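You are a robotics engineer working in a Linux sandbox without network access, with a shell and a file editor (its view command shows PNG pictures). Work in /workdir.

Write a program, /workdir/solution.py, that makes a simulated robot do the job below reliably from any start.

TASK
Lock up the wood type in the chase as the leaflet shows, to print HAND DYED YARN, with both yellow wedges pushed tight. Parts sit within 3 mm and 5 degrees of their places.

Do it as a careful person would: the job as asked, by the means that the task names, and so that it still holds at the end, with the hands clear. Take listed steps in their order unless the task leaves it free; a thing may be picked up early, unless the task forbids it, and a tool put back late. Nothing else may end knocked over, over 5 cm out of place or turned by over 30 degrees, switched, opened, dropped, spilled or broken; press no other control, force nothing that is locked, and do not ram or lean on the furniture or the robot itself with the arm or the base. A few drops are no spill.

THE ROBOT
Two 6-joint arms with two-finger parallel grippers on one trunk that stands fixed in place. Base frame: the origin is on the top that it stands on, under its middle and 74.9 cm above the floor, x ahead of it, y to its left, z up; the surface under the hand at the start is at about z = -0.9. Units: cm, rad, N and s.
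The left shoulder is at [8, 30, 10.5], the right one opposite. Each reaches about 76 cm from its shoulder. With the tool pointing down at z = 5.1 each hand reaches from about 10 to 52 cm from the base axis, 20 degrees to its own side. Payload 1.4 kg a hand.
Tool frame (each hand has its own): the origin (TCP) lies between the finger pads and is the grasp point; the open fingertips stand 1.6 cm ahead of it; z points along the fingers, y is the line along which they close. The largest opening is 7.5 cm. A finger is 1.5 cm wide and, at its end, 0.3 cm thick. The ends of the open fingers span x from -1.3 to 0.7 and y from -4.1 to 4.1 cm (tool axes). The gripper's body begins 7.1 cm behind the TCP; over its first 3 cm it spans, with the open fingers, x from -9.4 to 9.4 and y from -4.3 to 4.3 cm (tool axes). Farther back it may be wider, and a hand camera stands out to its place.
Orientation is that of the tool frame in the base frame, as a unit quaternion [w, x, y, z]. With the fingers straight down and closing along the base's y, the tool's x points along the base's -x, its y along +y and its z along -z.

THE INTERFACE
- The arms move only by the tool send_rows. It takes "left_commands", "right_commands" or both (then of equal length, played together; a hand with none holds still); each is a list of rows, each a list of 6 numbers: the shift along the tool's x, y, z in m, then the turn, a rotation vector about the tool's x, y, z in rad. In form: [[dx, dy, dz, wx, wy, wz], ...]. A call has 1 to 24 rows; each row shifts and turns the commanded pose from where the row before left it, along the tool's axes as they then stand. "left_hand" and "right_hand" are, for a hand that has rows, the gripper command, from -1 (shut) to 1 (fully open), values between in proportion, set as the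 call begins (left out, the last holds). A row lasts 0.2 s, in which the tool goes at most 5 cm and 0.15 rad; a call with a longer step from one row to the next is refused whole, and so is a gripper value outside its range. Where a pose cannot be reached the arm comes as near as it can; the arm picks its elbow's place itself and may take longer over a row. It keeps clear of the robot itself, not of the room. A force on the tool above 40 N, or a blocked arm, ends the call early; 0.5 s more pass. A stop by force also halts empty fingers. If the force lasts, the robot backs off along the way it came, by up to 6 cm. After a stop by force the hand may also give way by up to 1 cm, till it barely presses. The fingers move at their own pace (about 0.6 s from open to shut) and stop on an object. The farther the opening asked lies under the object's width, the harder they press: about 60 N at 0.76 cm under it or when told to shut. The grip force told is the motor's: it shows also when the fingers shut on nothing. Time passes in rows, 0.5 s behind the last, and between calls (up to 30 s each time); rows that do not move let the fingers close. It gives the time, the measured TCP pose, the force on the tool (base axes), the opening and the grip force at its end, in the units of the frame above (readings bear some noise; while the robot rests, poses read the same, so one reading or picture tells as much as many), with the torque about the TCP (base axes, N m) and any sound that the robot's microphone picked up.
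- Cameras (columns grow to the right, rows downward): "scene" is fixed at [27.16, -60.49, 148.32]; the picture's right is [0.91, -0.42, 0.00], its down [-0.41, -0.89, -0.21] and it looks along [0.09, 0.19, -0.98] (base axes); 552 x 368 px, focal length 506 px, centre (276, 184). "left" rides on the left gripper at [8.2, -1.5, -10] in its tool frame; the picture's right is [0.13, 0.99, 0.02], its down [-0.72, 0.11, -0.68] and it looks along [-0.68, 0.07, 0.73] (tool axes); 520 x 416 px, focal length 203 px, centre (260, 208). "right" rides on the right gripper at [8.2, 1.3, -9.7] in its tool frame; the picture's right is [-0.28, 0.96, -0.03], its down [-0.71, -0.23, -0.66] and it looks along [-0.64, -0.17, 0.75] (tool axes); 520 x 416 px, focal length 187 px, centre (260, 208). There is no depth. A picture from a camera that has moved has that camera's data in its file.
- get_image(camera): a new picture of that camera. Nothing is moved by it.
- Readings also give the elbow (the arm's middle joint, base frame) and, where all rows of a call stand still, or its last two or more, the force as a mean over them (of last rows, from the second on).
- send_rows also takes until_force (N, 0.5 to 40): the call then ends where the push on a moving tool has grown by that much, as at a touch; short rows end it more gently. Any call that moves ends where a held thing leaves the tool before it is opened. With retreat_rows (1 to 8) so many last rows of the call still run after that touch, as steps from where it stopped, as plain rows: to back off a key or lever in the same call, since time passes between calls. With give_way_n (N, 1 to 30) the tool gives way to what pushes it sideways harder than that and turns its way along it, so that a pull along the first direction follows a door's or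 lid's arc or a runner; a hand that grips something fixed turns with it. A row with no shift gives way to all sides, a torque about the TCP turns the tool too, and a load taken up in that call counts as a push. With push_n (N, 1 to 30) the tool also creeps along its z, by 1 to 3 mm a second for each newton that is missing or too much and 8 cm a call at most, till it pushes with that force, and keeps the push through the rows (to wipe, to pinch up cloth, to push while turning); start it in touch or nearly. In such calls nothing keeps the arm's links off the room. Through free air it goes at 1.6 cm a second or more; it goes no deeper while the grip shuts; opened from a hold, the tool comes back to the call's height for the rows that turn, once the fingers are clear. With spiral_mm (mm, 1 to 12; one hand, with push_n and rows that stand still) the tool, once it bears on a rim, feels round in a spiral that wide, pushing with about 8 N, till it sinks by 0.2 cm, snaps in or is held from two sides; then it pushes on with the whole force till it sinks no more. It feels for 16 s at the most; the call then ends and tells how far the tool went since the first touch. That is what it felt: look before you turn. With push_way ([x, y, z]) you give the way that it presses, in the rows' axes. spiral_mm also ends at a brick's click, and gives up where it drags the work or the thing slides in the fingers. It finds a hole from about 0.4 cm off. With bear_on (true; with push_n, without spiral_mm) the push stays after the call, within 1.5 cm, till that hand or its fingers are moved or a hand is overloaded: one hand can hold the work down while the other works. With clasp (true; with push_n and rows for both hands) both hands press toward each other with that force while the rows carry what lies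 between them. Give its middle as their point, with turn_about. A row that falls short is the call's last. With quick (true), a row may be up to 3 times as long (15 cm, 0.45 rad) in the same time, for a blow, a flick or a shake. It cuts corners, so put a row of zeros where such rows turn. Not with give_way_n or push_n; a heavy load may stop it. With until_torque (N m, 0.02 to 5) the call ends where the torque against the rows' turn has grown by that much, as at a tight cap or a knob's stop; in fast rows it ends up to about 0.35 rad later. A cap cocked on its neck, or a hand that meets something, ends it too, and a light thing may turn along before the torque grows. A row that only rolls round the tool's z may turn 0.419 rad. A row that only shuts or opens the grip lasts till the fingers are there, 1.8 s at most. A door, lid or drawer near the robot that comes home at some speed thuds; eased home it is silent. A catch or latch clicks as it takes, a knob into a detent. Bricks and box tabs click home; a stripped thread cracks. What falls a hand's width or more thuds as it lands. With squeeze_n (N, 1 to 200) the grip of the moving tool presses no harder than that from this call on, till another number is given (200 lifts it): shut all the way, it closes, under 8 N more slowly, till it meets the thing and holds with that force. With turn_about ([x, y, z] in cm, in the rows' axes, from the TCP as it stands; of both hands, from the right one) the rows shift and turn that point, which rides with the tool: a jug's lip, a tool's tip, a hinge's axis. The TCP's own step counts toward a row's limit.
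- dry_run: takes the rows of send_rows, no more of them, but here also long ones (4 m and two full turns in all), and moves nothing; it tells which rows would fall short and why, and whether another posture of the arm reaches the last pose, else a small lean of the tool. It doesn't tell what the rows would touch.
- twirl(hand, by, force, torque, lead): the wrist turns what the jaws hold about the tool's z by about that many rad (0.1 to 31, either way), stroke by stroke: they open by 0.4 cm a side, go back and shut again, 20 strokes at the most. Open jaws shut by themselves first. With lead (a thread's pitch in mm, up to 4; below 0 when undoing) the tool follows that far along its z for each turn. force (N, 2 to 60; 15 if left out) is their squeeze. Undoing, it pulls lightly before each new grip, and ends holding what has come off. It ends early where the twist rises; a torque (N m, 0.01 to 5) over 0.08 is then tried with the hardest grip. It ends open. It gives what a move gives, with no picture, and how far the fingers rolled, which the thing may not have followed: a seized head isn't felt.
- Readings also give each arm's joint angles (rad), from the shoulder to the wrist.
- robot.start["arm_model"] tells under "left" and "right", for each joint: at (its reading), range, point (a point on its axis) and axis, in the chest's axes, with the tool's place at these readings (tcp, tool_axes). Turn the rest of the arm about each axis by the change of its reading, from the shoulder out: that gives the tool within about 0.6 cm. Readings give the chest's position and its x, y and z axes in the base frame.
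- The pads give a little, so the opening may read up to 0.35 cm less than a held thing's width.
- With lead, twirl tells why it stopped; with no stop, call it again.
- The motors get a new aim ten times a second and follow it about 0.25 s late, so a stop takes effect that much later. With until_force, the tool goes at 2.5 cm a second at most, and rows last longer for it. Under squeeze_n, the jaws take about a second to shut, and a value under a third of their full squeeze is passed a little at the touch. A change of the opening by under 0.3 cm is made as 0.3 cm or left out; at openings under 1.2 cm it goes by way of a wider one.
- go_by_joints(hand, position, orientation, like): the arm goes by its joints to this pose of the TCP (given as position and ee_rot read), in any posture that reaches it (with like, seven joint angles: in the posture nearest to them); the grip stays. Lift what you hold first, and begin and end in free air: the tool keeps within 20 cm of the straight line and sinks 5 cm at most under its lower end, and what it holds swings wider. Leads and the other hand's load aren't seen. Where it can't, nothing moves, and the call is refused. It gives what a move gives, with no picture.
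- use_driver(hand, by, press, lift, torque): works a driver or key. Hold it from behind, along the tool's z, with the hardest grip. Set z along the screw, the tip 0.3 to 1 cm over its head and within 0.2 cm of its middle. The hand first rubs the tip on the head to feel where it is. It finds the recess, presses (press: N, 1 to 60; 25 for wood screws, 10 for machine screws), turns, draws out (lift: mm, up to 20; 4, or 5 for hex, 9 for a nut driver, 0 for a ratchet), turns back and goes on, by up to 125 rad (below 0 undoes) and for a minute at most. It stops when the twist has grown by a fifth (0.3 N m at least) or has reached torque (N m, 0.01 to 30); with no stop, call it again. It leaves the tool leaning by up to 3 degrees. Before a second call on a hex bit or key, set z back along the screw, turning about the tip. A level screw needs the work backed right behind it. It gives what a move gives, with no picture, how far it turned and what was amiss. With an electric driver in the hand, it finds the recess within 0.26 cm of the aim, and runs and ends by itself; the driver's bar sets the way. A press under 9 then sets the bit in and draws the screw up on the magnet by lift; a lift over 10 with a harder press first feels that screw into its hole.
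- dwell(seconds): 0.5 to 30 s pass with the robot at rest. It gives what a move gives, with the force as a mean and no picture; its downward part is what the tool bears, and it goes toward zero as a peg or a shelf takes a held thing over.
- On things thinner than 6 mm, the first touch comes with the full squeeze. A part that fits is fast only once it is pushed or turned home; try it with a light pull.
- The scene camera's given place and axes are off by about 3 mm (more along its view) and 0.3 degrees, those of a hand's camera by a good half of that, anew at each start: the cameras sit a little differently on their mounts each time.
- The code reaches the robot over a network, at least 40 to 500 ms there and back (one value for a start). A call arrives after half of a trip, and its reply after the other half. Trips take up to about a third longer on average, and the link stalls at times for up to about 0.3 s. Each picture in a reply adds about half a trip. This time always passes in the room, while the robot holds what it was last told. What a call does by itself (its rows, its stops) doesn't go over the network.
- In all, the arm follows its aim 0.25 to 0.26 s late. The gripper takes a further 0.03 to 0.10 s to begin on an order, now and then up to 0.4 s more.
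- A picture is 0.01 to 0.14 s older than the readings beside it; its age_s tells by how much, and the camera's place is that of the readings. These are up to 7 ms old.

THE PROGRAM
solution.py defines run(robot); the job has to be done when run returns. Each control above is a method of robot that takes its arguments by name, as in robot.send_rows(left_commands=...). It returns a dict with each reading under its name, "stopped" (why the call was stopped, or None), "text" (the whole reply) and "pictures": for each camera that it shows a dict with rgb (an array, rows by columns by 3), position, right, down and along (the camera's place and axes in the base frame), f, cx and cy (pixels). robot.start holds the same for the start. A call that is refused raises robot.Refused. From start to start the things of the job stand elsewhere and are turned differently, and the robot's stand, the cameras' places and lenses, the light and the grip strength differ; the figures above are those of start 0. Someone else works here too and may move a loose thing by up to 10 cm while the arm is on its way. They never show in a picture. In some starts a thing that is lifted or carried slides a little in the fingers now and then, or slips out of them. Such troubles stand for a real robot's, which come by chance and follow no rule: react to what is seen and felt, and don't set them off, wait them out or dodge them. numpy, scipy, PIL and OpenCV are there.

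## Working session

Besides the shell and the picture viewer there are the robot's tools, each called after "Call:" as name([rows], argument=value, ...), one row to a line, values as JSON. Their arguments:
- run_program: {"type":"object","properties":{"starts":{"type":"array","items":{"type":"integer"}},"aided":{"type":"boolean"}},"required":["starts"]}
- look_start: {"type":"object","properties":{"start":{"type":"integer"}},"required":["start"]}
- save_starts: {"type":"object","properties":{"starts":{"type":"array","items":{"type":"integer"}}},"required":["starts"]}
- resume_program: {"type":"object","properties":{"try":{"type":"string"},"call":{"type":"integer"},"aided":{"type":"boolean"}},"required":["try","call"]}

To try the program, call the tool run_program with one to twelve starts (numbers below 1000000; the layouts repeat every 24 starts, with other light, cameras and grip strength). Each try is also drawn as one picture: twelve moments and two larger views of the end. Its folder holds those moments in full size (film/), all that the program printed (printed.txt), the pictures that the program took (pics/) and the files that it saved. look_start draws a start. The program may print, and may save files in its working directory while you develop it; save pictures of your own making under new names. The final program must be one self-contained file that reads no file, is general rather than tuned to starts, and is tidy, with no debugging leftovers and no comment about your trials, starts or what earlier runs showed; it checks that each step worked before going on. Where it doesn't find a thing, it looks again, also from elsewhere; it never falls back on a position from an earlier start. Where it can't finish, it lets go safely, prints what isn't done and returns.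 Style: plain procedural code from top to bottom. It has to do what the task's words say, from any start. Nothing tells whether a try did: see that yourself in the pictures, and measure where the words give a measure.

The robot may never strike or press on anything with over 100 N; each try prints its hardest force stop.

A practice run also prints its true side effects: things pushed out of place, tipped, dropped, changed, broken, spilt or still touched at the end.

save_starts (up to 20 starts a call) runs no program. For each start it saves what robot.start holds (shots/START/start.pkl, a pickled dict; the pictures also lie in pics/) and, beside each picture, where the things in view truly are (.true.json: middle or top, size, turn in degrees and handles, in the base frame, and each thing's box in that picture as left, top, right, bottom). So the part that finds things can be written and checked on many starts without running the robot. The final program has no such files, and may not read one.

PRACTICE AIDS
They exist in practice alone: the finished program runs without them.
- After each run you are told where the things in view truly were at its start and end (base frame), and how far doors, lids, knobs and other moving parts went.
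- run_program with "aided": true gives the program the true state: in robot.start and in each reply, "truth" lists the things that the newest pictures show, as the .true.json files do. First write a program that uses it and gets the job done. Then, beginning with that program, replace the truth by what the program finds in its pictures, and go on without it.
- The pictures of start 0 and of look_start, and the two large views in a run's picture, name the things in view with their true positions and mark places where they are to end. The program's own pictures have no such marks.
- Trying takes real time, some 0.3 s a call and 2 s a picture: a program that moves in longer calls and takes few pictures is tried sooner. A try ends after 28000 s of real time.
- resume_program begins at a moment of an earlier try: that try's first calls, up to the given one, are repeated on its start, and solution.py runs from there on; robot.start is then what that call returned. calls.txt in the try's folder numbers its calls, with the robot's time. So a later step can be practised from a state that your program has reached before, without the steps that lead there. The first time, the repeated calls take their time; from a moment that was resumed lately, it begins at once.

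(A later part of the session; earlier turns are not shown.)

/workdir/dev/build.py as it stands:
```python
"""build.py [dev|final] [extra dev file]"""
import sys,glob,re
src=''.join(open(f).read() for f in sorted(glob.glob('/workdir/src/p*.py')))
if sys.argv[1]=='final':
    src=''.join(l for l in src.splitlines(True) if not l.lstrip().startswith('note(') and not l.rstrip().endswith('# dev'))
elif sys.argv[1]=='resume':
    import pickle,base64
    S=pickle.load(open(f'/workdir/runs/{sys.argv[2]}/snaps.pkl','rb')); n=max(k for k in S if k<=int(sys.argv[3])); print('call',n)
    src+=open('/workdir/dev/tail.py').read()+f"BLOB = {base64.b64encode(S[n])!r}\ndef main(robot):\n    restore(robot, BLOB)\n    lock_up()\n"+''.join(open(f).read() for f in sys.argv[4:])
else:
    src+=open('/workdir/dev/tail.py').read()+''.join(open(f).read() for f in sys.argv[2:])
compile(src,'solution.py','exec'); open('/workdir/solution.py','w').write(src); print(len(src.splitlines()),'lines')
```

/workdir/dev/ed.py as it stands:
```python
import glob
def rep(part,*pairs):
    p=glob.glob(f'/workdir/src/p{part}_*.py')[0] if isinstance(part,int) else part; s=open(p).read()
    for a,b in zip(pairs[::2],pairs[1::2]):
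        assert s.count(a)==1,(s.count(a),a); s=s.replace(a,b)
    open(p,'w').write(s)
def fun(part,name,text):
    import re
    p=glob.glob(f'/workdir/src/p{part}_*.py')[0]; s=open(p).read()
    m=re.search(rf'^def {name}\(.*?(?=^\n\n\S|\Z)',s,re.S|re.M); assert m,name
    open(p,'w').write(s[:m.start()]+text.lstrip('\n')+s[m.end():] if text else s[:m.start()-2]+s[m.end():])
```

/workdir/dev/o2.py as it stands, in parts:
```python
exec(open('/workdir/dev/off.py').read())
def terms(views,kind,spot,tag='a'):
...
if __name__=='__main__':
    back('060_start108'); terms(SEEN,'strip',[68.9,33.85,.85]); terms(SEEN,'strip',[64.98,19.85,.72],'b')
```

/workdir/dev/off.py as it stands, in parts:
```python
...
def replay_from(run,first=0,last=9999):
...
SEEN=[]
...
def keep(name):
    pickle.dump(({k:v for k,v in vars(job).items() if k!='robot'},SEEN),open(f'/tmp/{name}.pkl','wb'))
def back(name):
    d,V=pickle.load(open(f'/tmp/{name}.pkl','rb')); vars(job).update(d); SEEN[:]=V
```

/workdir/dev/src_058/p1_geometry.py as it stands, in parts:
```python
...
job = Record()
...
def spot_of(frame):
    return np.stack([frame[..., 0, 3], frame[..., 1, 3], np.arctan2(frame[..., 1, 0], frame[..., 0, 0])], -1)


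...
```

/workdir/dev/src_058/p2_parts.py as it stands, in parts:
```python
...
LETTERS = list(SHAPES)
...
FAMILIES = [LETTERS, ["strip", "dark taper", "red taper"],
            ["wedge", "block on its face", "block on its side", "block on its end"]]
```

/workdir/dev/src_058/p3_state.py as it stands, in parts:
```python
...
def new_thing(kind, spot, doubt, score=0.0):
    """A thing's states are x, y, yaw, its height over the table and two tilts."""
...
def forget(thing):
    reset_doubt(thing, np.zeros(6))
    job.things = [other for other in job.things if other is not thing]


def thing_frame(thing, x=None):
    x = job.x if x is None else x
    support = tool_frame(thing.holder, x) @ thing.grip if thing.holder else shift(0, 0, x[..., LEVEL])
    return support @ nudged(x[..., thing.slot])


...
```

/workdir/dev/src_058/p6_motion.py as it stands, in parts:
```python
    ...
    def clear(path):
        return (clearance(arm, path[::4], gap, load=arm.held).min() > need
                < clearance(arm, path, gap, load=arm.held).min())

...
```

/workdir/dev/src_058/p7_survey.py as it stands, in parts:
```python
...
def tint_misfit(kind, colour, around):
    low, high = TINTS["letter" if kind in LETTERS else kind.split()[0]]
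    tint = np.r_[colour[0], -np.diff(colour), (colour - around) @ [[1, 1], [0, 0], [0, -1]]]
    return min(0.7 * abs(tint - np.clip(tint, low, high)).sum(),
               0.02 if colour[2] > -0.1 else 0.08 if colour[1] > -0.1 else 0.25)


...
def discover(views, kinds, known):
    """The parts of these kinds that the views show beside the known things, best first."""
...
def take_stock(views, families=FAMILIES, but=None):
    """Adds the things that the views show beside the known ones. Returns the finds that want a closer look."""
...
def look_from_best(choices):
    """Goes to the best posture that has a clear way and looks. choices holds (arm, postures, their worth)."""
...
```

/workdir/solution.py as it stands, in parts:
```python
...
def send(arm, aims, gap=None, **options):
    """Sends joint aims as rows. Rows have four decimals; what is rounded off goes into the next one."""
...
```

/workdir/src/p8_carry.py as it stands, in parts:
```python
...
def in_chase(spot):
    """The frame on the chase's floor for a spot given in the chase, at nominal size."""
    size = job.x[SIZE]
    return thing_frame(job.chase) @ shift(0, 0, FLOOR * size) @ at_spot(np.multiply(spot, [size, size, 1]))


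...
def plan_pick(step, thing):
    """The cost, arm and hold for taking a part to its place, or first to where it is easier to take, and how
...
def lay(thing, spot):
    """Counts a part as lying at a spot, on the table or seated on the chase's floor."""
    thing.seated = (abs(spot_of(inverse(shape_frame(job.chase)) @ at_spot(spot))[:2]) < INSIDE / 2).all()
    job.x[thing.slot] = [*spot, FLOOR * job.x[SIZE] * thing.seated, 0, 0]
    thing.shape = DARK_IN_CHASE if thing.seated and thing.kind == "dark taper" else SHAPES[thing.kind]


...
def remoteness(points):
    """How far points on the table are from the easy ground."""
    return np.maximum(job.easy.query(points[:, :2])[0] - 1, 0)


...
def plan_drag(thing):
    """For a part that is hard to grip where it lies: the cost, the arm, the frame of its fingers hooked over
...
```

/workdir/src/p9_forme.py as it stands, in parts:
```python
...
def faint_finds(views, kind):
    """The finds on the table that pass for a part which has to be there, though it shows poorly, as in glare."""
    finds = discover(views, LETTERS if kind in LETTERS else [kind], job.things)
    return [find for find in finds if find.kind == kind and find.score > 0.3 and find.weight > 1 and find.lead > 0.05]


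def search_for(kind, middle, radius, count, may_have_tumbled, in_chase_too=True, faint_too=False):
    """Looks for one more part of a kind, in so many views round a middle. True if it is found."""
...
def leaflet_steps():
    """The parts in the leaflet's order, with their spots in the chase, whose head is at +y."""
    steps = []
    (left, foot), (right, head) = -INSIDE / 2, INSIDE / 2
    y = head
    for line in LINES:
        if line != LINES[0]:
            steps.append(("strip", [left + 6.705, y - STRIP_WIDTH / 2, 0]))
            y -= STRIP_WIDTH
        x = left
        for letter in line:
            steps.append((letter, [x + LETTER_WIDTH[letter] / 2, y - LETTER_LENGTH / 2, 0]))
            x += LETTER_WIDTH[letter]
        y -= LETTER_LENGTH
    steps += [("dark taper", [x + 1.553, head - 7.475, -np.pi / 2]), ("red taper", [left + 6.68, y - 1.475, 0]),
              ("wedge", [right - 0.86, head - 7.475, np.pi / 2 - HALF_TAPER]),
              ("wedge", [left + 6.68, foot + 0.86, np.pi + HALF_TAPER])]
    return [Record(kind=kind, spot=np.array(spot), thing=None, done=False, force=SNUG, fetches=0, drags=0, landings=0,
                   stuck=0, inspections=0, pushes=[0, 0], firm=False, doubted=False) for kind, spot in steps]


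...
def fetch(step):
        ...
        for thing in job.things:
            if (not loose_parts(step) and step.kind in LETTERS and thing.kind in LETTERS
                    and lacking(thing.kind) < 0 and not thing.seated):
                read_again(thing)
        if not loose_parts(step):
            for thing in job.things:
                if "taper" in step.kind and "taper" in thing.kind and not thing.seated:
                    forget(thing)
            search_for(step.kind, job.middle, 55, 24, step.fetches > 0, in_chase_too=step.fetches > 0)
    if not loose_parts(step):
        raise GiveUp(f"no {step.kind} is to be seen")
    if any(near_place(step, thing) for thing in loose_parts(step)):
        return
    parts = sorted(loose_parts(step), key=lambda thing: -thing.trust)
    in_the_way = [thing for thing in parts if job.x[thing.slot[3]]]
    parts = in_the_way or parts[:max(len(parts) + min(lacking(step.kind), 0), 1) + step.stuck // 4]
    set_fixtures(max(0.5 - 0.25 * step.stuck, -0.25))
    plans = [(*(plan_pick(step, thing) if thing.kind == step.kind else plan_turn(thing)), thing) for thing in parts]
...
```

```bash
cd /workdir && sed -n 1,200p src/p8z_fallen.py
```

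```text
# ---------------------------------------------------------------- parts that have fallen or do not sit flat

FACES = np.array([np.eye(4), spin(0, np.pi), *(spin(axis, side * np.pi / 2) for axis in (0, 1) for side in (1, -1))])
COMPASS = spin(2, np.arange(8) * np.pi / 4)[:, :3, 0].astype(np.float32)


def relief(middle, solids):
    """The heights of the table and the solids, a little shrunk, within 25 cm of a middle."""
    points = lattice(*[spread(25, 1 / GRAIN)] * 2, [job.x[LEVEL]])[:, [1, 0, 2]] + [*middle, 0]
    hits = [first_hits(solids, row + [0, 0, 6], row) for row in points.reshape(-1, 50 * GRAIN + 1, 3)]
    heights = cv2.erode(np.float32(job.x[LEVEL] + 6 - 6 * np.array(hits)), np.ones((3, 3)))
    return Record(corner=points[0, :2], heights=heights[..., None])


def skin(shape):
    """Points close together on a block's edges and along the middles of its faces."""
    across, up = np.transpose([(0, 0), (0.5, 0), (1, 0), (1, 0.5), (1, 1), (0.5, 1), (0, 1), (0, 0.5)])
    ends = [np.c_[a + np.outer(across, b - a), up * shape.top] for a, b in shape.outline[[[0, 3], [1, 2]]]]
    return np.linspace(*ends, int(np.ptp(shape.outline[:, 0]) / 0.8) + 2, dtype=np.float32).reshape(-1, 3)


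def footing(shape, frames, ground):
    """For a part in each frame: how far it floats above a relief, and how far it would be from balancing on it."""
    points = apply(np.float32(frames @ scaled(job.x[SIZE])), skin(shape))
    gaps = points[..., 2] - sample(ground.heights, (points[..., :2] - ground.corner) * GRAIN)[..., 0]
    least = gaps.min(1, keepdims=True)
    props = (points - points.mean(1, keepdims=True)) @ COMPASS.T - 5 * (gaps - least)[..., None]
    return least[:, 0], np.maximum(-props.max(1).min(1), 0)


def jostled(shape, frames, stray):
    """The frames shifted and turned at random about the part's middle, by about so many cm."""
    middle, half = shift(0, 0, shape.top / 2), np.ptp(shape.outline, axis=0) / 2
    scales = stray / np.array([1, 1, half.max(), 1, max(half[1], 1.2), max(half[0], 1.2)])
    changes = job.chance.normal(0, scales, (len(frames), 6)) * (job.chance.random((len(frames), 6)) < 0.6)
    return frames @ middle @ nudged(changes) @ inverse(middle)


def tumbled(shape, middle, stray, ground):
    """Random frames in which a part may have come to rest near a middle."""
    count, chance = 3000, job.chance
    faces = chance.choice(FACES[:4 if shape.outline.max() > 4 else 6], count)
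    extents = np.ptp(apply(faces, skin(shape)[::3]), axis=1)[:, :2]
    tilts = chance.uniform(-1, 1, (count, 2)) * np.minimum(2.6 / extents, 0.8) * (chance.random((count, 2)) < 0.55)
    frames = (shift(*chance.normal(middle, stray, (count, 2)).T) @ spin(2, chance.uniform(0, 2 * np.pi, count))
              @ spin(1, tilts[:, 0]) @ spin(0, tilts[:, 1]) @ faces @ shift(0, 0, -shape.top / 2))
    gaps, imbalance = footing(shape, frames, ground)
    return (shift(0, 0, -gaps) @ frames)[imbalance < 0.6]


def flips(shape):
    """The four ways round, in its own frame, in which a block takes up about the same room."""
    centre = shift(*shape.wires[:, 0].mean(0))
    return centre @ np.array([np.eye(4), *(spin(axis, np.pi) for axis in range(3))]) @ inverse(centre)


def dullness(kind, views, frames):
    """For a bright part in each frame: by how much what shows there is too dull for it."""
    core = apply(frames @ scaled(job.x[SIZE]), SHAPES[kind].face[::len(SHAPES[kind].face) // 8] * [1, 1, 0.6])
    values = np.hstack([sample(view.image, pixels(view, inverse(view.frame), core)) for view in views])
    return (np.clip(-0.1 - values[..., :3] @ GLOW.get(kind, [0, 0, 0]), 0, 0.3) * values[..., 3]).mean(1)


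def locate(kind, views, middle, stray):
    """The frame, however it is turned, in which a part best shows near a middle, and how clearly it does."""
    shape, solids = SHAPES[kind], all_solids()
    ground, depths = relief(middle, solids), [depth_map(view, solids) for view in views]

    def merits(frames, strict):
        wires = shape.all_wires if strict else shape.wires
        agree, count = sum(np.array(wire_scores(view, field, wires, frames @ scaled(job.x[SIZE])))
                           for view, field in zip(views, fields))
        gaps, imbalance = footing(shape, frames, ground)
        return ((agree - 0.12 * count) / (0.5 * len(views) * len(shape.wires)) - dullness(kind, views, frames)
                - (1 + strict) * (0.15 * np.maximum(abs(gaps) - 0.15, 0) + 0.05 * imbalance))

    fields = [wire_field(view, 1.6, depth) for view, depth in zip(views, depths)]
    batches = (tumbled(shape, middle, stray, ground) for _ in range(int(40 * stray)))
    frames = np.vstack([batch[np.argsort(-merits(batch, False))[:3]] for batch in batches if len(batch)])
    for round_, step in enumerate(np.geomspace(0.3, 0.04, 14)):
        if round_ == 5:
            fields = [wire_field(view, 0.9, depth) for view, depth in zip(views, depths)]
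            frames = (frames[:, None] @ flips(shape)).reshape(-1, 4, 4)
        tries = np.concatenate([frames, jostled(shape, np.tile(frames, (3000 // len(frames), 1, 1)), step)])
        scores = merits(tries, round_ >= 5).reshape(-1, len(frames))
        frames = tries.reshape(-1, len(frames), 4, 4)[scores.argmax(0), np.arange(len(frames))]
        frames = frames[np.argsort(-scores.max(0))[:int(0.6 * len(frames)) + 2]]
    return frames[0], scores.max()


def inked_way_round(shape, views, frame):
    """The frame of a letter's block, flipped so that its glyph is where the ink shows, or else out of sight."""
    if abs(frame[2, 2]) < 0.7:
        views = views + [look_closely(frame[:2, 3], side=side * frame[:3, 2] * [1, 1, 0]) for side in (1, -1)]
    frames, scores = frame @ flips(shape), np.zeros(4)
    for view in filter(None, views):
        for i, points in enumerate(apply(frames @ scaled(job.x[SIZE]), shape.face)):
            values, eye = sample(view.image, pixels(view, inverse(view.frame), points)), view.frame[:3, 3]
            shown = (values[:, 3] > 0.99) & (first_hits(all_solids(), points, eye) == 1)
            if shown.mean() > 0.5:
                (light, both), (_, ink) = np.cov(values[shown, :3] @ BRIGHTNESS, shape.ink[shown])
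                scores[i] += (max(unit(eye - points.mean(0)) @ frames[i, :3, 2], 0) ** 2
                              * (-both / np.sqrt(light * ink + 1e-4) - 0.42))
    note("ink", scores)
    return frames[scores.argmax()]


def place_thing(kind, frame):
    """Adds a part that lies in a frame. One that is not upright counts as a plain block with its top towards +x."""
    shape, axis = SHAPES[kind], abs(frame[2, :3]).argmax()
    if kind in ("strip", "wedge") and frame[2, 2] < 0:
        frame = frame @ flips(shape)[1]
    if frame[2, 2] < abs(frame[2, axis]):
        sizes = np.r_[np.ptp(shape.outline[:, 0]), (shape.outline[2:, 1] - shape.outline[:2, 1]).mean(), shape.top]
        up, top = np.eye(3)[axis] * np.sign(frame[2, axis]), np.eye(3)[2 if axis < 2 else sizes[:2].argmin()]
        turn = shift(*shape.outline.mean(0) * job.x[SIZE], shape.top / 2 * job.x[SIZE])
        turn[:3, :3] = np.transpose([top, np.cross(up, top), up])
        width, depth, height = sizes @ abs(turn[:3, :3])
        kind, frame = f"{kind} fallen on face {axis}", frame @ turn @ shift(0, 0, -height / 2 * job.x[SIZE])
        SHAPES.setdefault(kind, block_shape(rectangle(width, depth), height, np.pi))
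    thing = new_thing(kind, spot_of(frame), 0.15, 1)
    lay(thing, spot_of(frame))
    if abs(apply(inverse(thing_frame(thing)) @ frame, np.c_[thing.shape.outline, np.zeros(4)])[:, 2]).max() > 0.55:
        yaw, *tilts = Rotation.from_matrix(frame[:3, :3]).as_euler("ZXY")
        job.x[thing.slot], thing.seated = [*frame[:2, 3], yaw, frame[2, 3] - job.x[LEVEL], *tilts], False
    return thing


def find_fallen(kind, middle, stray):
    """Looks from several sides for a part that has fallen near a middle. True if it is found."""
    views = []
    for _ in range(4):
        views += filter(None, [look_closely(middle, views, 16)])
    keep_case(kind, views, middle, stray)  # dev
    frame, score = locate(kind, views, middle, stray) if views else (None, 0)
    note("score", kind, score)
    if score > 0.35:
        place_thing(kind, inked_way_round(SHAPES[kind], views, frame) if kind in LETTERS else frame)
        note("located", job.things[-1].kind, job.x[job.things[-1].slot], job.things[-1].seated, score)
    return score > 0.35


def inspect(thing, kind):
    """Finds a thing anew, as a part of a kind: it may have shifted, or lie on its side or on its neighbours."""
    spot = job.x[thing.slot[:3]]
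    forget(thing)
    if not find_fallen(kind, spot[:2], 1):
        lay(new_thing(thing.kind, spot, 0.15, 1), spot)


def is_perched(step):
    """Looks from several sides whether a stick that seems to be in its place has its end on the chase's wall."""
    shape, size, place, views = SHAPES[step.kind], job.x[SIZE], in_chase(step.spot), []
    for _ in range(3):
        views += filter(None, [look_closely((place @ shift(-6))[:2, 3], views)])
    if not views:
        return False
    half, solids = shape.outline.max() * size, all_solids(step.thing)
    wires = shape.wires[(shape.wires[:, 0, 0] < 0) & (shape.wires[:, 0, 2] > 0)]
    over, across, yaw = lattice(np.arange(-0.25, 3.5, 0.1), spread(0.28, 0.07), spread(0.01, 0.01)).T
    frames = (place @ shift(-over, across) @ spin(2, yaw) @ shift(half)
              @ spin(1, (over > 0.1) * (WALL_TOP - FLOOR) * size / (2 * half - over)) @ shift(-half) @ scaled(size))
    agree, count = sum(np.array(wire_scores(view, wire_field(view, 0.9, depth_map(view, solids)), wires, frames))
                       for view in views)
    note("perch", step.kind, np.array([(agree / (count + 3))[k].max() for k in (over < 0.1, over > 0.1)]))
    return over[(agree / (count + 3)).argmax()] > 0.1


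def lose(thing, stray):
    """Forgets a part, so that it is looked for again. It may have tumbled by about so many cm."""
    job.lost.append((upright_kind(thing), job.x[thing.slot[:2]], stray))
    forget(thing)


def find_lost():
    while job.lost:
        kind, middle, stray = job.lost.pop()
        if not (stray and find_fallen(kind, middle, stray) or search_for(kind, middle, 15, 5, stray > 0)):
            for offset in [0, *(9 * COMPASS[::2, :2])]:
                if find_fallen(kind, middle + offset, 4):
                    break


def quarter_turns(arm, thing, hold, frames, costs):
    """The cost and the frame for setting a fallen part down at one of the frames, if possible turned so that it
    tips upright. A long part would come to lie on a finger, so it is rolled over afterwards."""
    half_width, half_height = thing.shape.outline[:, 0].max() * job.x[SIZE], thing.shape.top / 2 * job.x[SIZE]
    plans, costs = [(np.inf, None)], costs + 0.4 * remoteness(frames[:, :3, 3])
    turns = [] if upright_kind(thing) in FAMILIES[1] else [(1.57, 0), (1.4, 0.3), (1.25, 1), (1.12, 2.5), (1.0, 5)]
    for angle, cost in [*turns, (0, 30)]:
        turned = (shift(0, 0, half_width * np.sin(angle) + half_height * np.cos(angle))
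                  @ spin(1, -angle) @ shift(0, 0, -half_height))
        if (turned @ hold)[2, 2] < -0.3 and len(frames):
            total = (cost + costs
                     + strain(arm, thing, shift(0, 0, 0.5) @ frames @ turned @ hold, grip_widths(thing, hold) + 0.5))
            plans.append((total.min(), frames[total.argmin()] @ turned))
    return min(plans, key=lambda plan: plan[0])
```

```bash
cd /workdir && cat > /tmp/t2.py <<'EOF'
exec(open('/workdir/dev/off.py').read())
back('060_start108')
print([(t.kind,job.x[t.slot[:3]].round(1)) for t in job.things if t.kind in FAMILIES[1]])
done=[]
for s in job.steps[:9]:
    c=[t for t in job.things if t.kind==s.kind and not t.seated]
    print(s.kind,len(c))
    for t in c: forget(t)
    sp=spot_of(in_chase(s.spot)); lay(new_thing(s.kind,sp,.1,.7),sp)
SEEN.clear(); replay_from('060_start108',499,999)
while look_from_best(None): pass
take_stock([v for v in SEEN if v.k<=573],[LETTERS])
print([(t.kind,job.x[t.slot[:3]].round(1)) for t in job.things if not t.seated])
keep('108b')
for a,b in((499,573),(576,646)):
    V=[v for v in SEEN if a<=v.k<=b]
    print(a,b,len(V),[(f.kind,f.spot.round(1),round(f.score,2),round(f.weight,1),round(f.lead,2)) for f in discover(V,['strip'],job.things)[:5]])
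    print('  faint',[(f.kind,f.spot.round(1),round(f.score,2)) for f in faint_finds(V,'strip')])
EOF
timeout 550 python /tmp/t2.py
```

```text
[('dark taper', array([63.1, 41.2,  0.9])), ('red taper', array([76.3, 56.9, -0.6])), ('strip', array([65. , 19.8,  0.7]))]
D 3
N 2
A 2
H 1
strip 1
D 0
E 1
Y 2
D 0
[('chase', array([44.8, 26.5,  3.8])), ('O', array([21.2, 10.7,  0.7])), ('R', array([18.4, 23.5, -1. ])), ('S', array([25.4, 16.1,  0.9])), ('dark taper', array([62.9, 41.3,  0.9])), ('red taper', array([76.4, 57. , -0.6])), ('wedge', array([28.8,  9.5,  3. ])), ('wedge', array([53.2, 10.9,  2.8])), ('Y', array([25.4,  4.2,  1.3])), ('A', array([31.6, 36.5, -0.3])), ('N', array([60.4, 64.5,  0.6]))]
499 573 28 [('strip', array([69. , 34. ,  0.8]), np.float64(0.34), np.float64(2.6), np.float64(0.34)), ('strip', array([21.5, 58.7,  0.7]), np.float64(0.25), np.float64(0.7), np.float64(0.25)), ('strip', array([19.9, 65.4,  2.3]), np.float64(0.25), np.float64(0.6), np.float64(0.25)), ('strip', array([16.3, 62.4,  2.2]), np.float64(0.24), np.float64(0.7), np.float64(0.24)), ('strip', array([51.1, 39.2,  2.3]), np.float64(0.22), np.float64(5.9), np.float64(0.22))]
  faint [('strip', array([69. , 34. ,  0.8]), np.float64(0.34))]
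576 646 28 [('strip', array([60.6, 45.5,  0.7]), np.float64(0.37), np.float64(3.3), np.float64(0.37)), ('strip', array([69. , 34.2,  0.8]), np.float64(0.37), np.float64(2.6), np.float64(0.37)), ('strip', array([60.7, 45.5,  0.7]), np.float64(0.36), np.float64(3.4), np.float64(0.36)), ('strip', array([66.9, 38.6,  0.8]), np.float64(0.36), np.float64(2.5), np.float64(0.36)), ('strip', array([29.5, 65.1,  0.7]), np.float64(0.33), np.float64(0.5), np.float64(0.33))]
  faint [('strip', array([60.6, 45.5,  0.7]), np.float64(0.37)), ('strip', array([69. , 34.2,  0.8]), np.float64(0.37)), ('strip', array([60.7, 45.5,  0.7]), np.float64(0.36)), ('strip', array([66.9, 38.6,  0.8]), np.float64(0.36)), ('strip', array([12.5, 51.7,  0.7]), np.float64(0.3))]
```

```bash
cd /workdir && grep -n -A8 "^TINTS" src/*.py; grep -n "^GLOW" src/*.py; cat > /tmp/t3.py <<'EOF'
__name__='x'; exec(open('/workdir/dev/o2.py').read())
back('108b')
V=[v for v in SEEN if 576<=v.k<=646]
terms(V,'strip',[69,34.1,.83],'a'); terms(V,'strip',[60.6,45.5,.7],'b'); terms(V,'strip',[66.9,38.6,.8],'c')
im=[cv2.imread(f'/workdir/v/{t}.png') for t in 'abc']
h=min(i.shape[0] for i in im)
cv2.imwrite('/workdir/v/a.png',cv2.resize(np.hstack([i[:h,:i.shape[1]//2] for i in im]),None,fx=.6,fy=.6,interpolation=cv2.INTER_AREA))
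EOF
python /tmp/t3.py
```

```text
src/p2_parts.py:125:TINTS = {"letter": [[-9, 0, 0, -9, -9], [9, 0.48, 0.6, 9, 9]],
src/p2_parts.py-126-         "strip": [[-0.55, 0.12, 0.15, -0.12, -9], [9, 0.42, 0.7, 9, 9]],
src/p2_parts.py-127-         "dark": [[-9, 0.17, 0.05, -9, -9], [9, 0.5, 0.45, -0.3, 9]],
src/p2_parts.py-128-         "red": [[-0.9, 0.42, -9, -9, 0], [9, 9, 0.7, 9, 9]],
src/p2_parts.py-129-         "wedge": [[-0.55, -9, 0.5, -0.03, 0.08], [9, 0.35, 9, 9, 9]],
src/p2_parts.py-130-         "block": [[-0.7, 0.15, 0.3, -0.3, -0.05], [9, 0.5, 9, 9, 9]]}
src/p2_parts.py-131-LINES = ["DNAH", "DEYD", "NRAY"]  # the words, mirrored as type is
src/p2_parts.py-132-NEEDED = [*"".join(LINES), "strip", "strip", "dark taper", "red taper", "wedge", "wedge"]
src/p2_parts.py-133-FAMILIES = [LETTERS, ["strip", "dark taper", "red taper"],
src/p2_parts.py:122:GLOW = {"wedge": [0, 1, -0.6], "strip": [1, 0, -0.6], "red taper": [1, 0, -0.6]}
635 w 0.26 score 0.44 share 1.00 second -0.01 tint 0.07 [0.1  0.06 0.01] [ 0.08  0.05 -0.22] [-0.09 -0.18 -0.47]
617 w 1.28 score 0.44 share 0.58 second 0.00 tint 0.07 [-0.1  -0.33  0.  ] [ 0.08  0.06 -0.21] [-0.12 -0.21 -0.49]
589 w 1.30 score 0.48 share 1.00 second 0.00 tint 0.08 [-0.1   0.14  0.  ] [ 0.06  0.05 -0.2 ] [-0.08 -0.16 -0.44]
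581 w 0.46 score 0.49 share 0.61 second 0.00 tint 0.07 [-0.04  0.    0.01] [ 0.02  0.   -0.25] [-0.17 -0.26 -0.53]
576 w 0.29 score 0.47 share 1.00 second 0.00 tint 0.07 [0.08 0.04 0.01] [ 0.05  0.03 -0.24] [-0.13 -0.22 -0.5 ]
odd 0.0 [('red taper', array([69.76, 33.69,  0.83]), np.float64(0.42), np.float64(2.5)), ('dark taper', array([68.89, 35.47, -2.15]), np.float64(0.4), np.float64(2.3)), ('strip', array([68.93, 34.09,  0.83]), np.float64(0.39), np.float64(2.5)), ('dark taper', array([66.51, 34.74,  0.84]), np.float64(0.38), np.float64(2.4)), ('red taper', array([67.92, 35.78, -2.45]), np.float64(0.29), np.float64(2.4))]
617 w 1.21 score 0.36 share 0.87 second 0.00 tint 0.03 [0.16 0.08 0.01] [ 0.06 -0.01 -0.35] [-0.23 -0.37 -0.71]
596 w 0.31 score 0.38 share 1.00 second 0.00 tint 0.00 [-0.1   0.06  0.  ] [-0.21 -0.41 -0.8 ] [-0.12 -0.22 -0.54]
587 w 0.82 score 0.40 share 0.91 second 0.00 tint 0.00 [ 0.06 -0.09 -0.03] [-0.34 -0.53 -0.9 ] [-0.22 -0.31 -0.59]
581 w 1.10 score 0.38 share 1.00 second 0.00 tint 0.00 [-0.06 -0.1  -0.02] [-0.26 -0.45 -0.83] [-0.15 -0.25 -0.56]
odd 0.0 [('dark taper', array([61.87, 43.02,  0.64]), np.float64(0.42), np.float64(2.8)), ('strip', array([60.66, 45.53,  0.69]), np.float64(0.37), np.float64(3.3)), ('dark taper', array([62.08, 44.8 , -2.46]), np.float64(0.35), np.float64(3.4)), ('red taper', array([60.65, 45.5 , -2.6 ]), np.float64(0.33), np.float64(3.7)), ('red taper', array([61.83, 43.32,  0.52]), np.float64(0.32), np.float64(3.7))]
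635 w 0.26 score 0.31 share 1.00 second 0.00 tint 0.00 [0.1  0.04 0.04] [-0.21 -0.37 -0.72] [-0.15 -0.27 -0.59]
617 w 1.30 score 0.47 share 0.76 second 0.00 tint 0.00 [-0.1  -0.13  0.04] [-0.25 -0.45 -0.82] [-0.16 -0.32 -0.66]
596 w 0.16 score 0.28 share 1.00 second -0.02 tint 0.00 [ 0.06 -0.04  0.04] [-0.29 -0.46 -0.81] [-0.25 -0.39 -0.7 ]
589 w 1.30 score 0.40 share 0.61 second 0.00 tint 0.00 [0.13 0.16 0.04] [-0.29 -0.48 -0.84] [-0.3  -0.48 -0.84]
581 w 0.66 score 0.34 share 0.70 second 0.00 tint 0.01 [-0.56 -0.27  0.11] [-0.34 -0.54 -0.89] [-0.22 -0.34 -0.64]
576 w 0.32 score 0.27 share 1.00 second -0.01 tint 0.00 [0.27 0.14 0.03] [-0.25 -0.41 -0.76] [-0.22 -0.36 -0.68]
587 w 0.29 score 0.41 share 0.64 second 0.00 tint 0.00 [0.56 0.72 0.08] [-0.4  -0.6  -0.96] [-0.6  -0.76 -1.01]
odd 0.0 [('dark taper', array([66.84, 37.05, -2.3 ]), np.float64(0.38), np.float64(2.4)), ('dark taper', array([66.55, 34.69,  0.84]), np.float64(0.37), np.float64(2.5)), ('strip', array([66.93, 38.56,  0.84]), np.float64(0.37), np.float64(2.4)), ('red taper', array([66.8 , 38.66, -2.47]), np.float64(0.32), np.float64(2.4)), ('red taper', array([67.49, 37.84,  0.83]), np.float64(0.29), np.float64(2.3))]
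```

View /workdir/v/a.png

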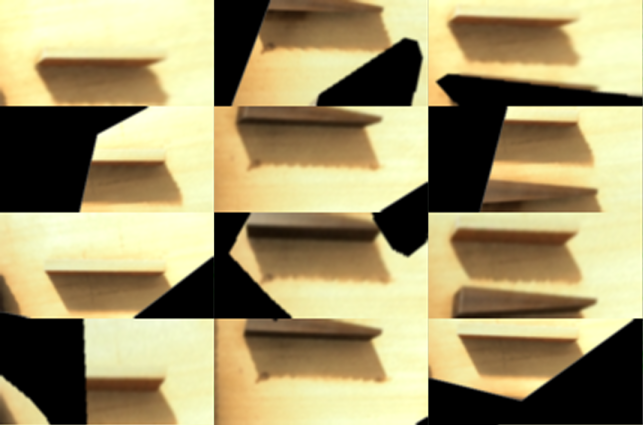

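```bash
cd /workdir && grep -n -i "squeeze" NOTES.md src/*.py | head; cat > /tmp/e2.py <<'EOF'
exec(open('dev/ed.py').read())
rep('src/p7_survey.py',
'''    tint = np.r_[colour[0], -np.diff(colour), (colour - around) @ [[1, 1], [0, 0], [0, -1]]]
''',
'''    tint = np.r_[colour[0], -np.diff(colour), (colour - around) @ [[1, 1], [0, 0], [0, -1]]]
    tint[1] += np.interp(colour[1], [-0.05, 0.05], [0, 0.1])  # where even green burns out, red has done so before
''')
rep('src/p9_forme.py',
'''            search_for(step.kind, job.middle, 55, 24, step.fetches > 0, in_chase_too=step.fetches > 0)
''',
'''            step.searches += 1
            search_for(step.kind, job.middle, 55, 24, step.fetches > 0, in_chase_too=step.fetches > 0,
                       faint_too=1 < step.searches < 7)
''',
'''                   stuck=0, inspections=0, pushes=[0, 0], firm=False, doubted=False) for kind, spot in steps]''',
'''                   searches=0, stuck=0, inspections=0, pushes=[0, 0], firm=False, doubted=False)
            for kind, spot in steps]''')
EOF
python /tmp/e2.py && cat > /tmp/t2.py <<'EOF'
exec(open('/workdir/dev/off.py').read())
back('108b')
for a,b in((499,573),(576,646)):
    V=[v for v in SEEN if a<=v.k<=b]
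    print(a,b,len(V),[(f.kind,f.spot.round(1),round(f.score,2),round(f.weight,1),round(f.lead,2)) for f in discover(V,FAMILIES[1],job.things)[:5]])
    print('  faint',[(f.kind,f.spot.round(1),round(f.score,2)) for f in faint_finds(V,'strip')])
EOF
cat > /tmp/t4.py <<'EOF'
exec(open('/workdir/dev/off.py').read())
back('100b')
job.steps=leaflet_steps()
for t in job.things:
    if t.kind=='Y' and not t.seated: forget(t)
sp=np.array([-11.6,-.9,-2.29]); t=new_thing('Y',sp,.3,.42); lay(t,sp)
p=plan_pick(job.steps[13],t); print(p[0],p[1] and p[1].name,p[2],p[3]); print(remoteness(thing_frame(t)[None,:3,3]))
p=plan_drag(t); print(p[0],p[1].name,p[3])
EOF
(timeout 500 python /tmp/t2.py &  timeout 500 python /tmp/t4.py; wait)
```

```text
src/p8_carry.py:212:    send(arm, [arm.aim] * 5, 0, squeeze_n=35)
4.722217845676338 right [[ 0.    1.    0.   -0.  ]
 [ 0.99 -0.    0.12 -0.11]
 [ 0.12  0.   -0.99  2.19]
 [ 0.    0.    0.    1.  ]] 0.0432
[0.93]
drag plan left 5.20 [ 3.47  0.99 -0.11  4.35  0.74  0.6  -0.79]
drag plan right 5.20 [ 2.49  0.9   0.09  2.08 -0.67  0.56  0.62]
5.199504454967617 left [-3.29 -3.26  0.  ]
499 573 28 [('strip', array([69. , 34.1,  0.8]), np.float64(0.45), np.float64(2.7), np.float64(0.06)), ('red taper', array([ 6.7, 48.5,  0.5]), np.float64(0.4), np.float64(0.6), np.float64(0.01)), ('red taper', array([18.3, 66.3, -0.9]), np.float64(0.39), np.float64(0.6), np.float64(0.12)), ('red taper', array([18.3, 66.2, -0.9]), np.float64(0.38), np.float64(0.5), np.float64(0.1)), ('red taper', array([66.9, -6.9, -2.6]), np.float64(0.38), np.float64(4.5), np.float64(0.02))]
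  faint [('strip', array([69. , 34. ,  0.8]), np.float64(0.41))]
576 646 28 [('dark taper', array([66.8, 36.9, -2.3]), np.float64(0.39), np.float64(2.1), np.float64(0.0)), ('dark taper', array([66.5, 34.8,  0.8]), np.float64(0.38), np.float64(2.7), np.float64(0.01)), ('red taper', array([80.9,  2.8,  0.7]), np.float64(0.38), np.float64(0.9), np.float64(0.04)), ('red taper', array([14.2, 52.5,  0.5]), np.float64(0.35), np.float64(4.4), np.float64(0.05)), ('dark taper', array([61.9, 42.8,  0.7]), np.float64(0.35), np.float64(2.6), np.float64(0.02))]
  faint [('strip', array([69. , 34.2,  0.8]), np.float64(0.39)), ('strip', array([60.6, 45.5,  0.7]), np.float64(0.37)), ('strip', array([60.7, 45.5,  0.7]), np.float64(0.36)), ('strip', array([66.9, 38.6,  0.8]), np.float64(0.36)), ('strip', array([12.5, 51.7,  0.7]), np.float64(0.3))]
```

```bash
cd /workdir && cat > /tmp/e3.py <<'EOF'
exec(open('dev/ed.py').read())
rep('src/p8_carry.py',
'''    send(arm, [arm.aim] * 5, 0, squeeze_n=35)
''',
'''    # A wedge that is squeezed hard by its slanting sides may shoot out.
    send(arm, [arm.aim] * 5, 0, squeeze_n=16 if thing.kind == "wedge" and abs(hold[0, 1]) < 0.7 else 35)
''')
EOF
python /tmp/e3.py && python dev/build.py final && python dev/lint.py | head -3 && cp solution.py dev/solution_061.py.txt && grep -n -B3 -A22 "^def faint_finds" solution.py; df -h /workdir | tail -1
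```

```text
2724 lines
unused top {'run'}
unused attrs set()
long lines 0 120
2489-    job.chase.misses = 0
2490-
2491-
2492:def faint_finds(views, kind):
2493-    """The finds on the table that pass for a part which has to be there, though it shows poorly, as in glare."""
2494-    finds = discover(views, LETTERS if kind in LETTERS else [kind], job.things)
2495-    return [find for find in finds if find.kind == kind and find.score > 0.3 and find.weight > 1 and find.lead > 0.05]
2496-
2497-
2498-def search_for(kind, middle, radius, count, may_have_tumbled, in_chase_too=True, faint_too=False):
2499-    """Looks for one more part of a kind, in so many views round a middle. True if it is found."""
2500-    family, lack, known = next(kinds for kinds in FAMILIES if kind in kinds), lacking(kind), len(job.things)
2501-    views, but = list(islice(sweep(middle, radius), count)), job.chase if in_chase_too else None
2502-    for find in take_stock(views, [family], but)[:3] if views else []:
2503-        if lacking(kind) >= lack:
2504-            for _ in range(2):
2505-                views += filter(None, [look_closely(find.spot, views)])
2506-            take_stock(views[-3:], [family], but)
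2507-    for find in faint_finds(views, kind)[:1] if faint_too and views and lacking(kind) >= lack else []:
2508-        lay(new_thing(kind, find.spot, 0.3, find.score), find.spot)
2509-    go_over(views[-5:])
2510-    if may_have_tumbled and kind not in LETTERS and job.things[known:]:
2511-        # On its side a plain block may pass for an upright one, or for another of its family.
2512-        inspect(min(job.things[known:], key=lambda thing: thing.kind != kind), kind)
2513-    return lacking(kind) < lack
2514-
/dev/vda        252G  8.0G   74G  10% /
```

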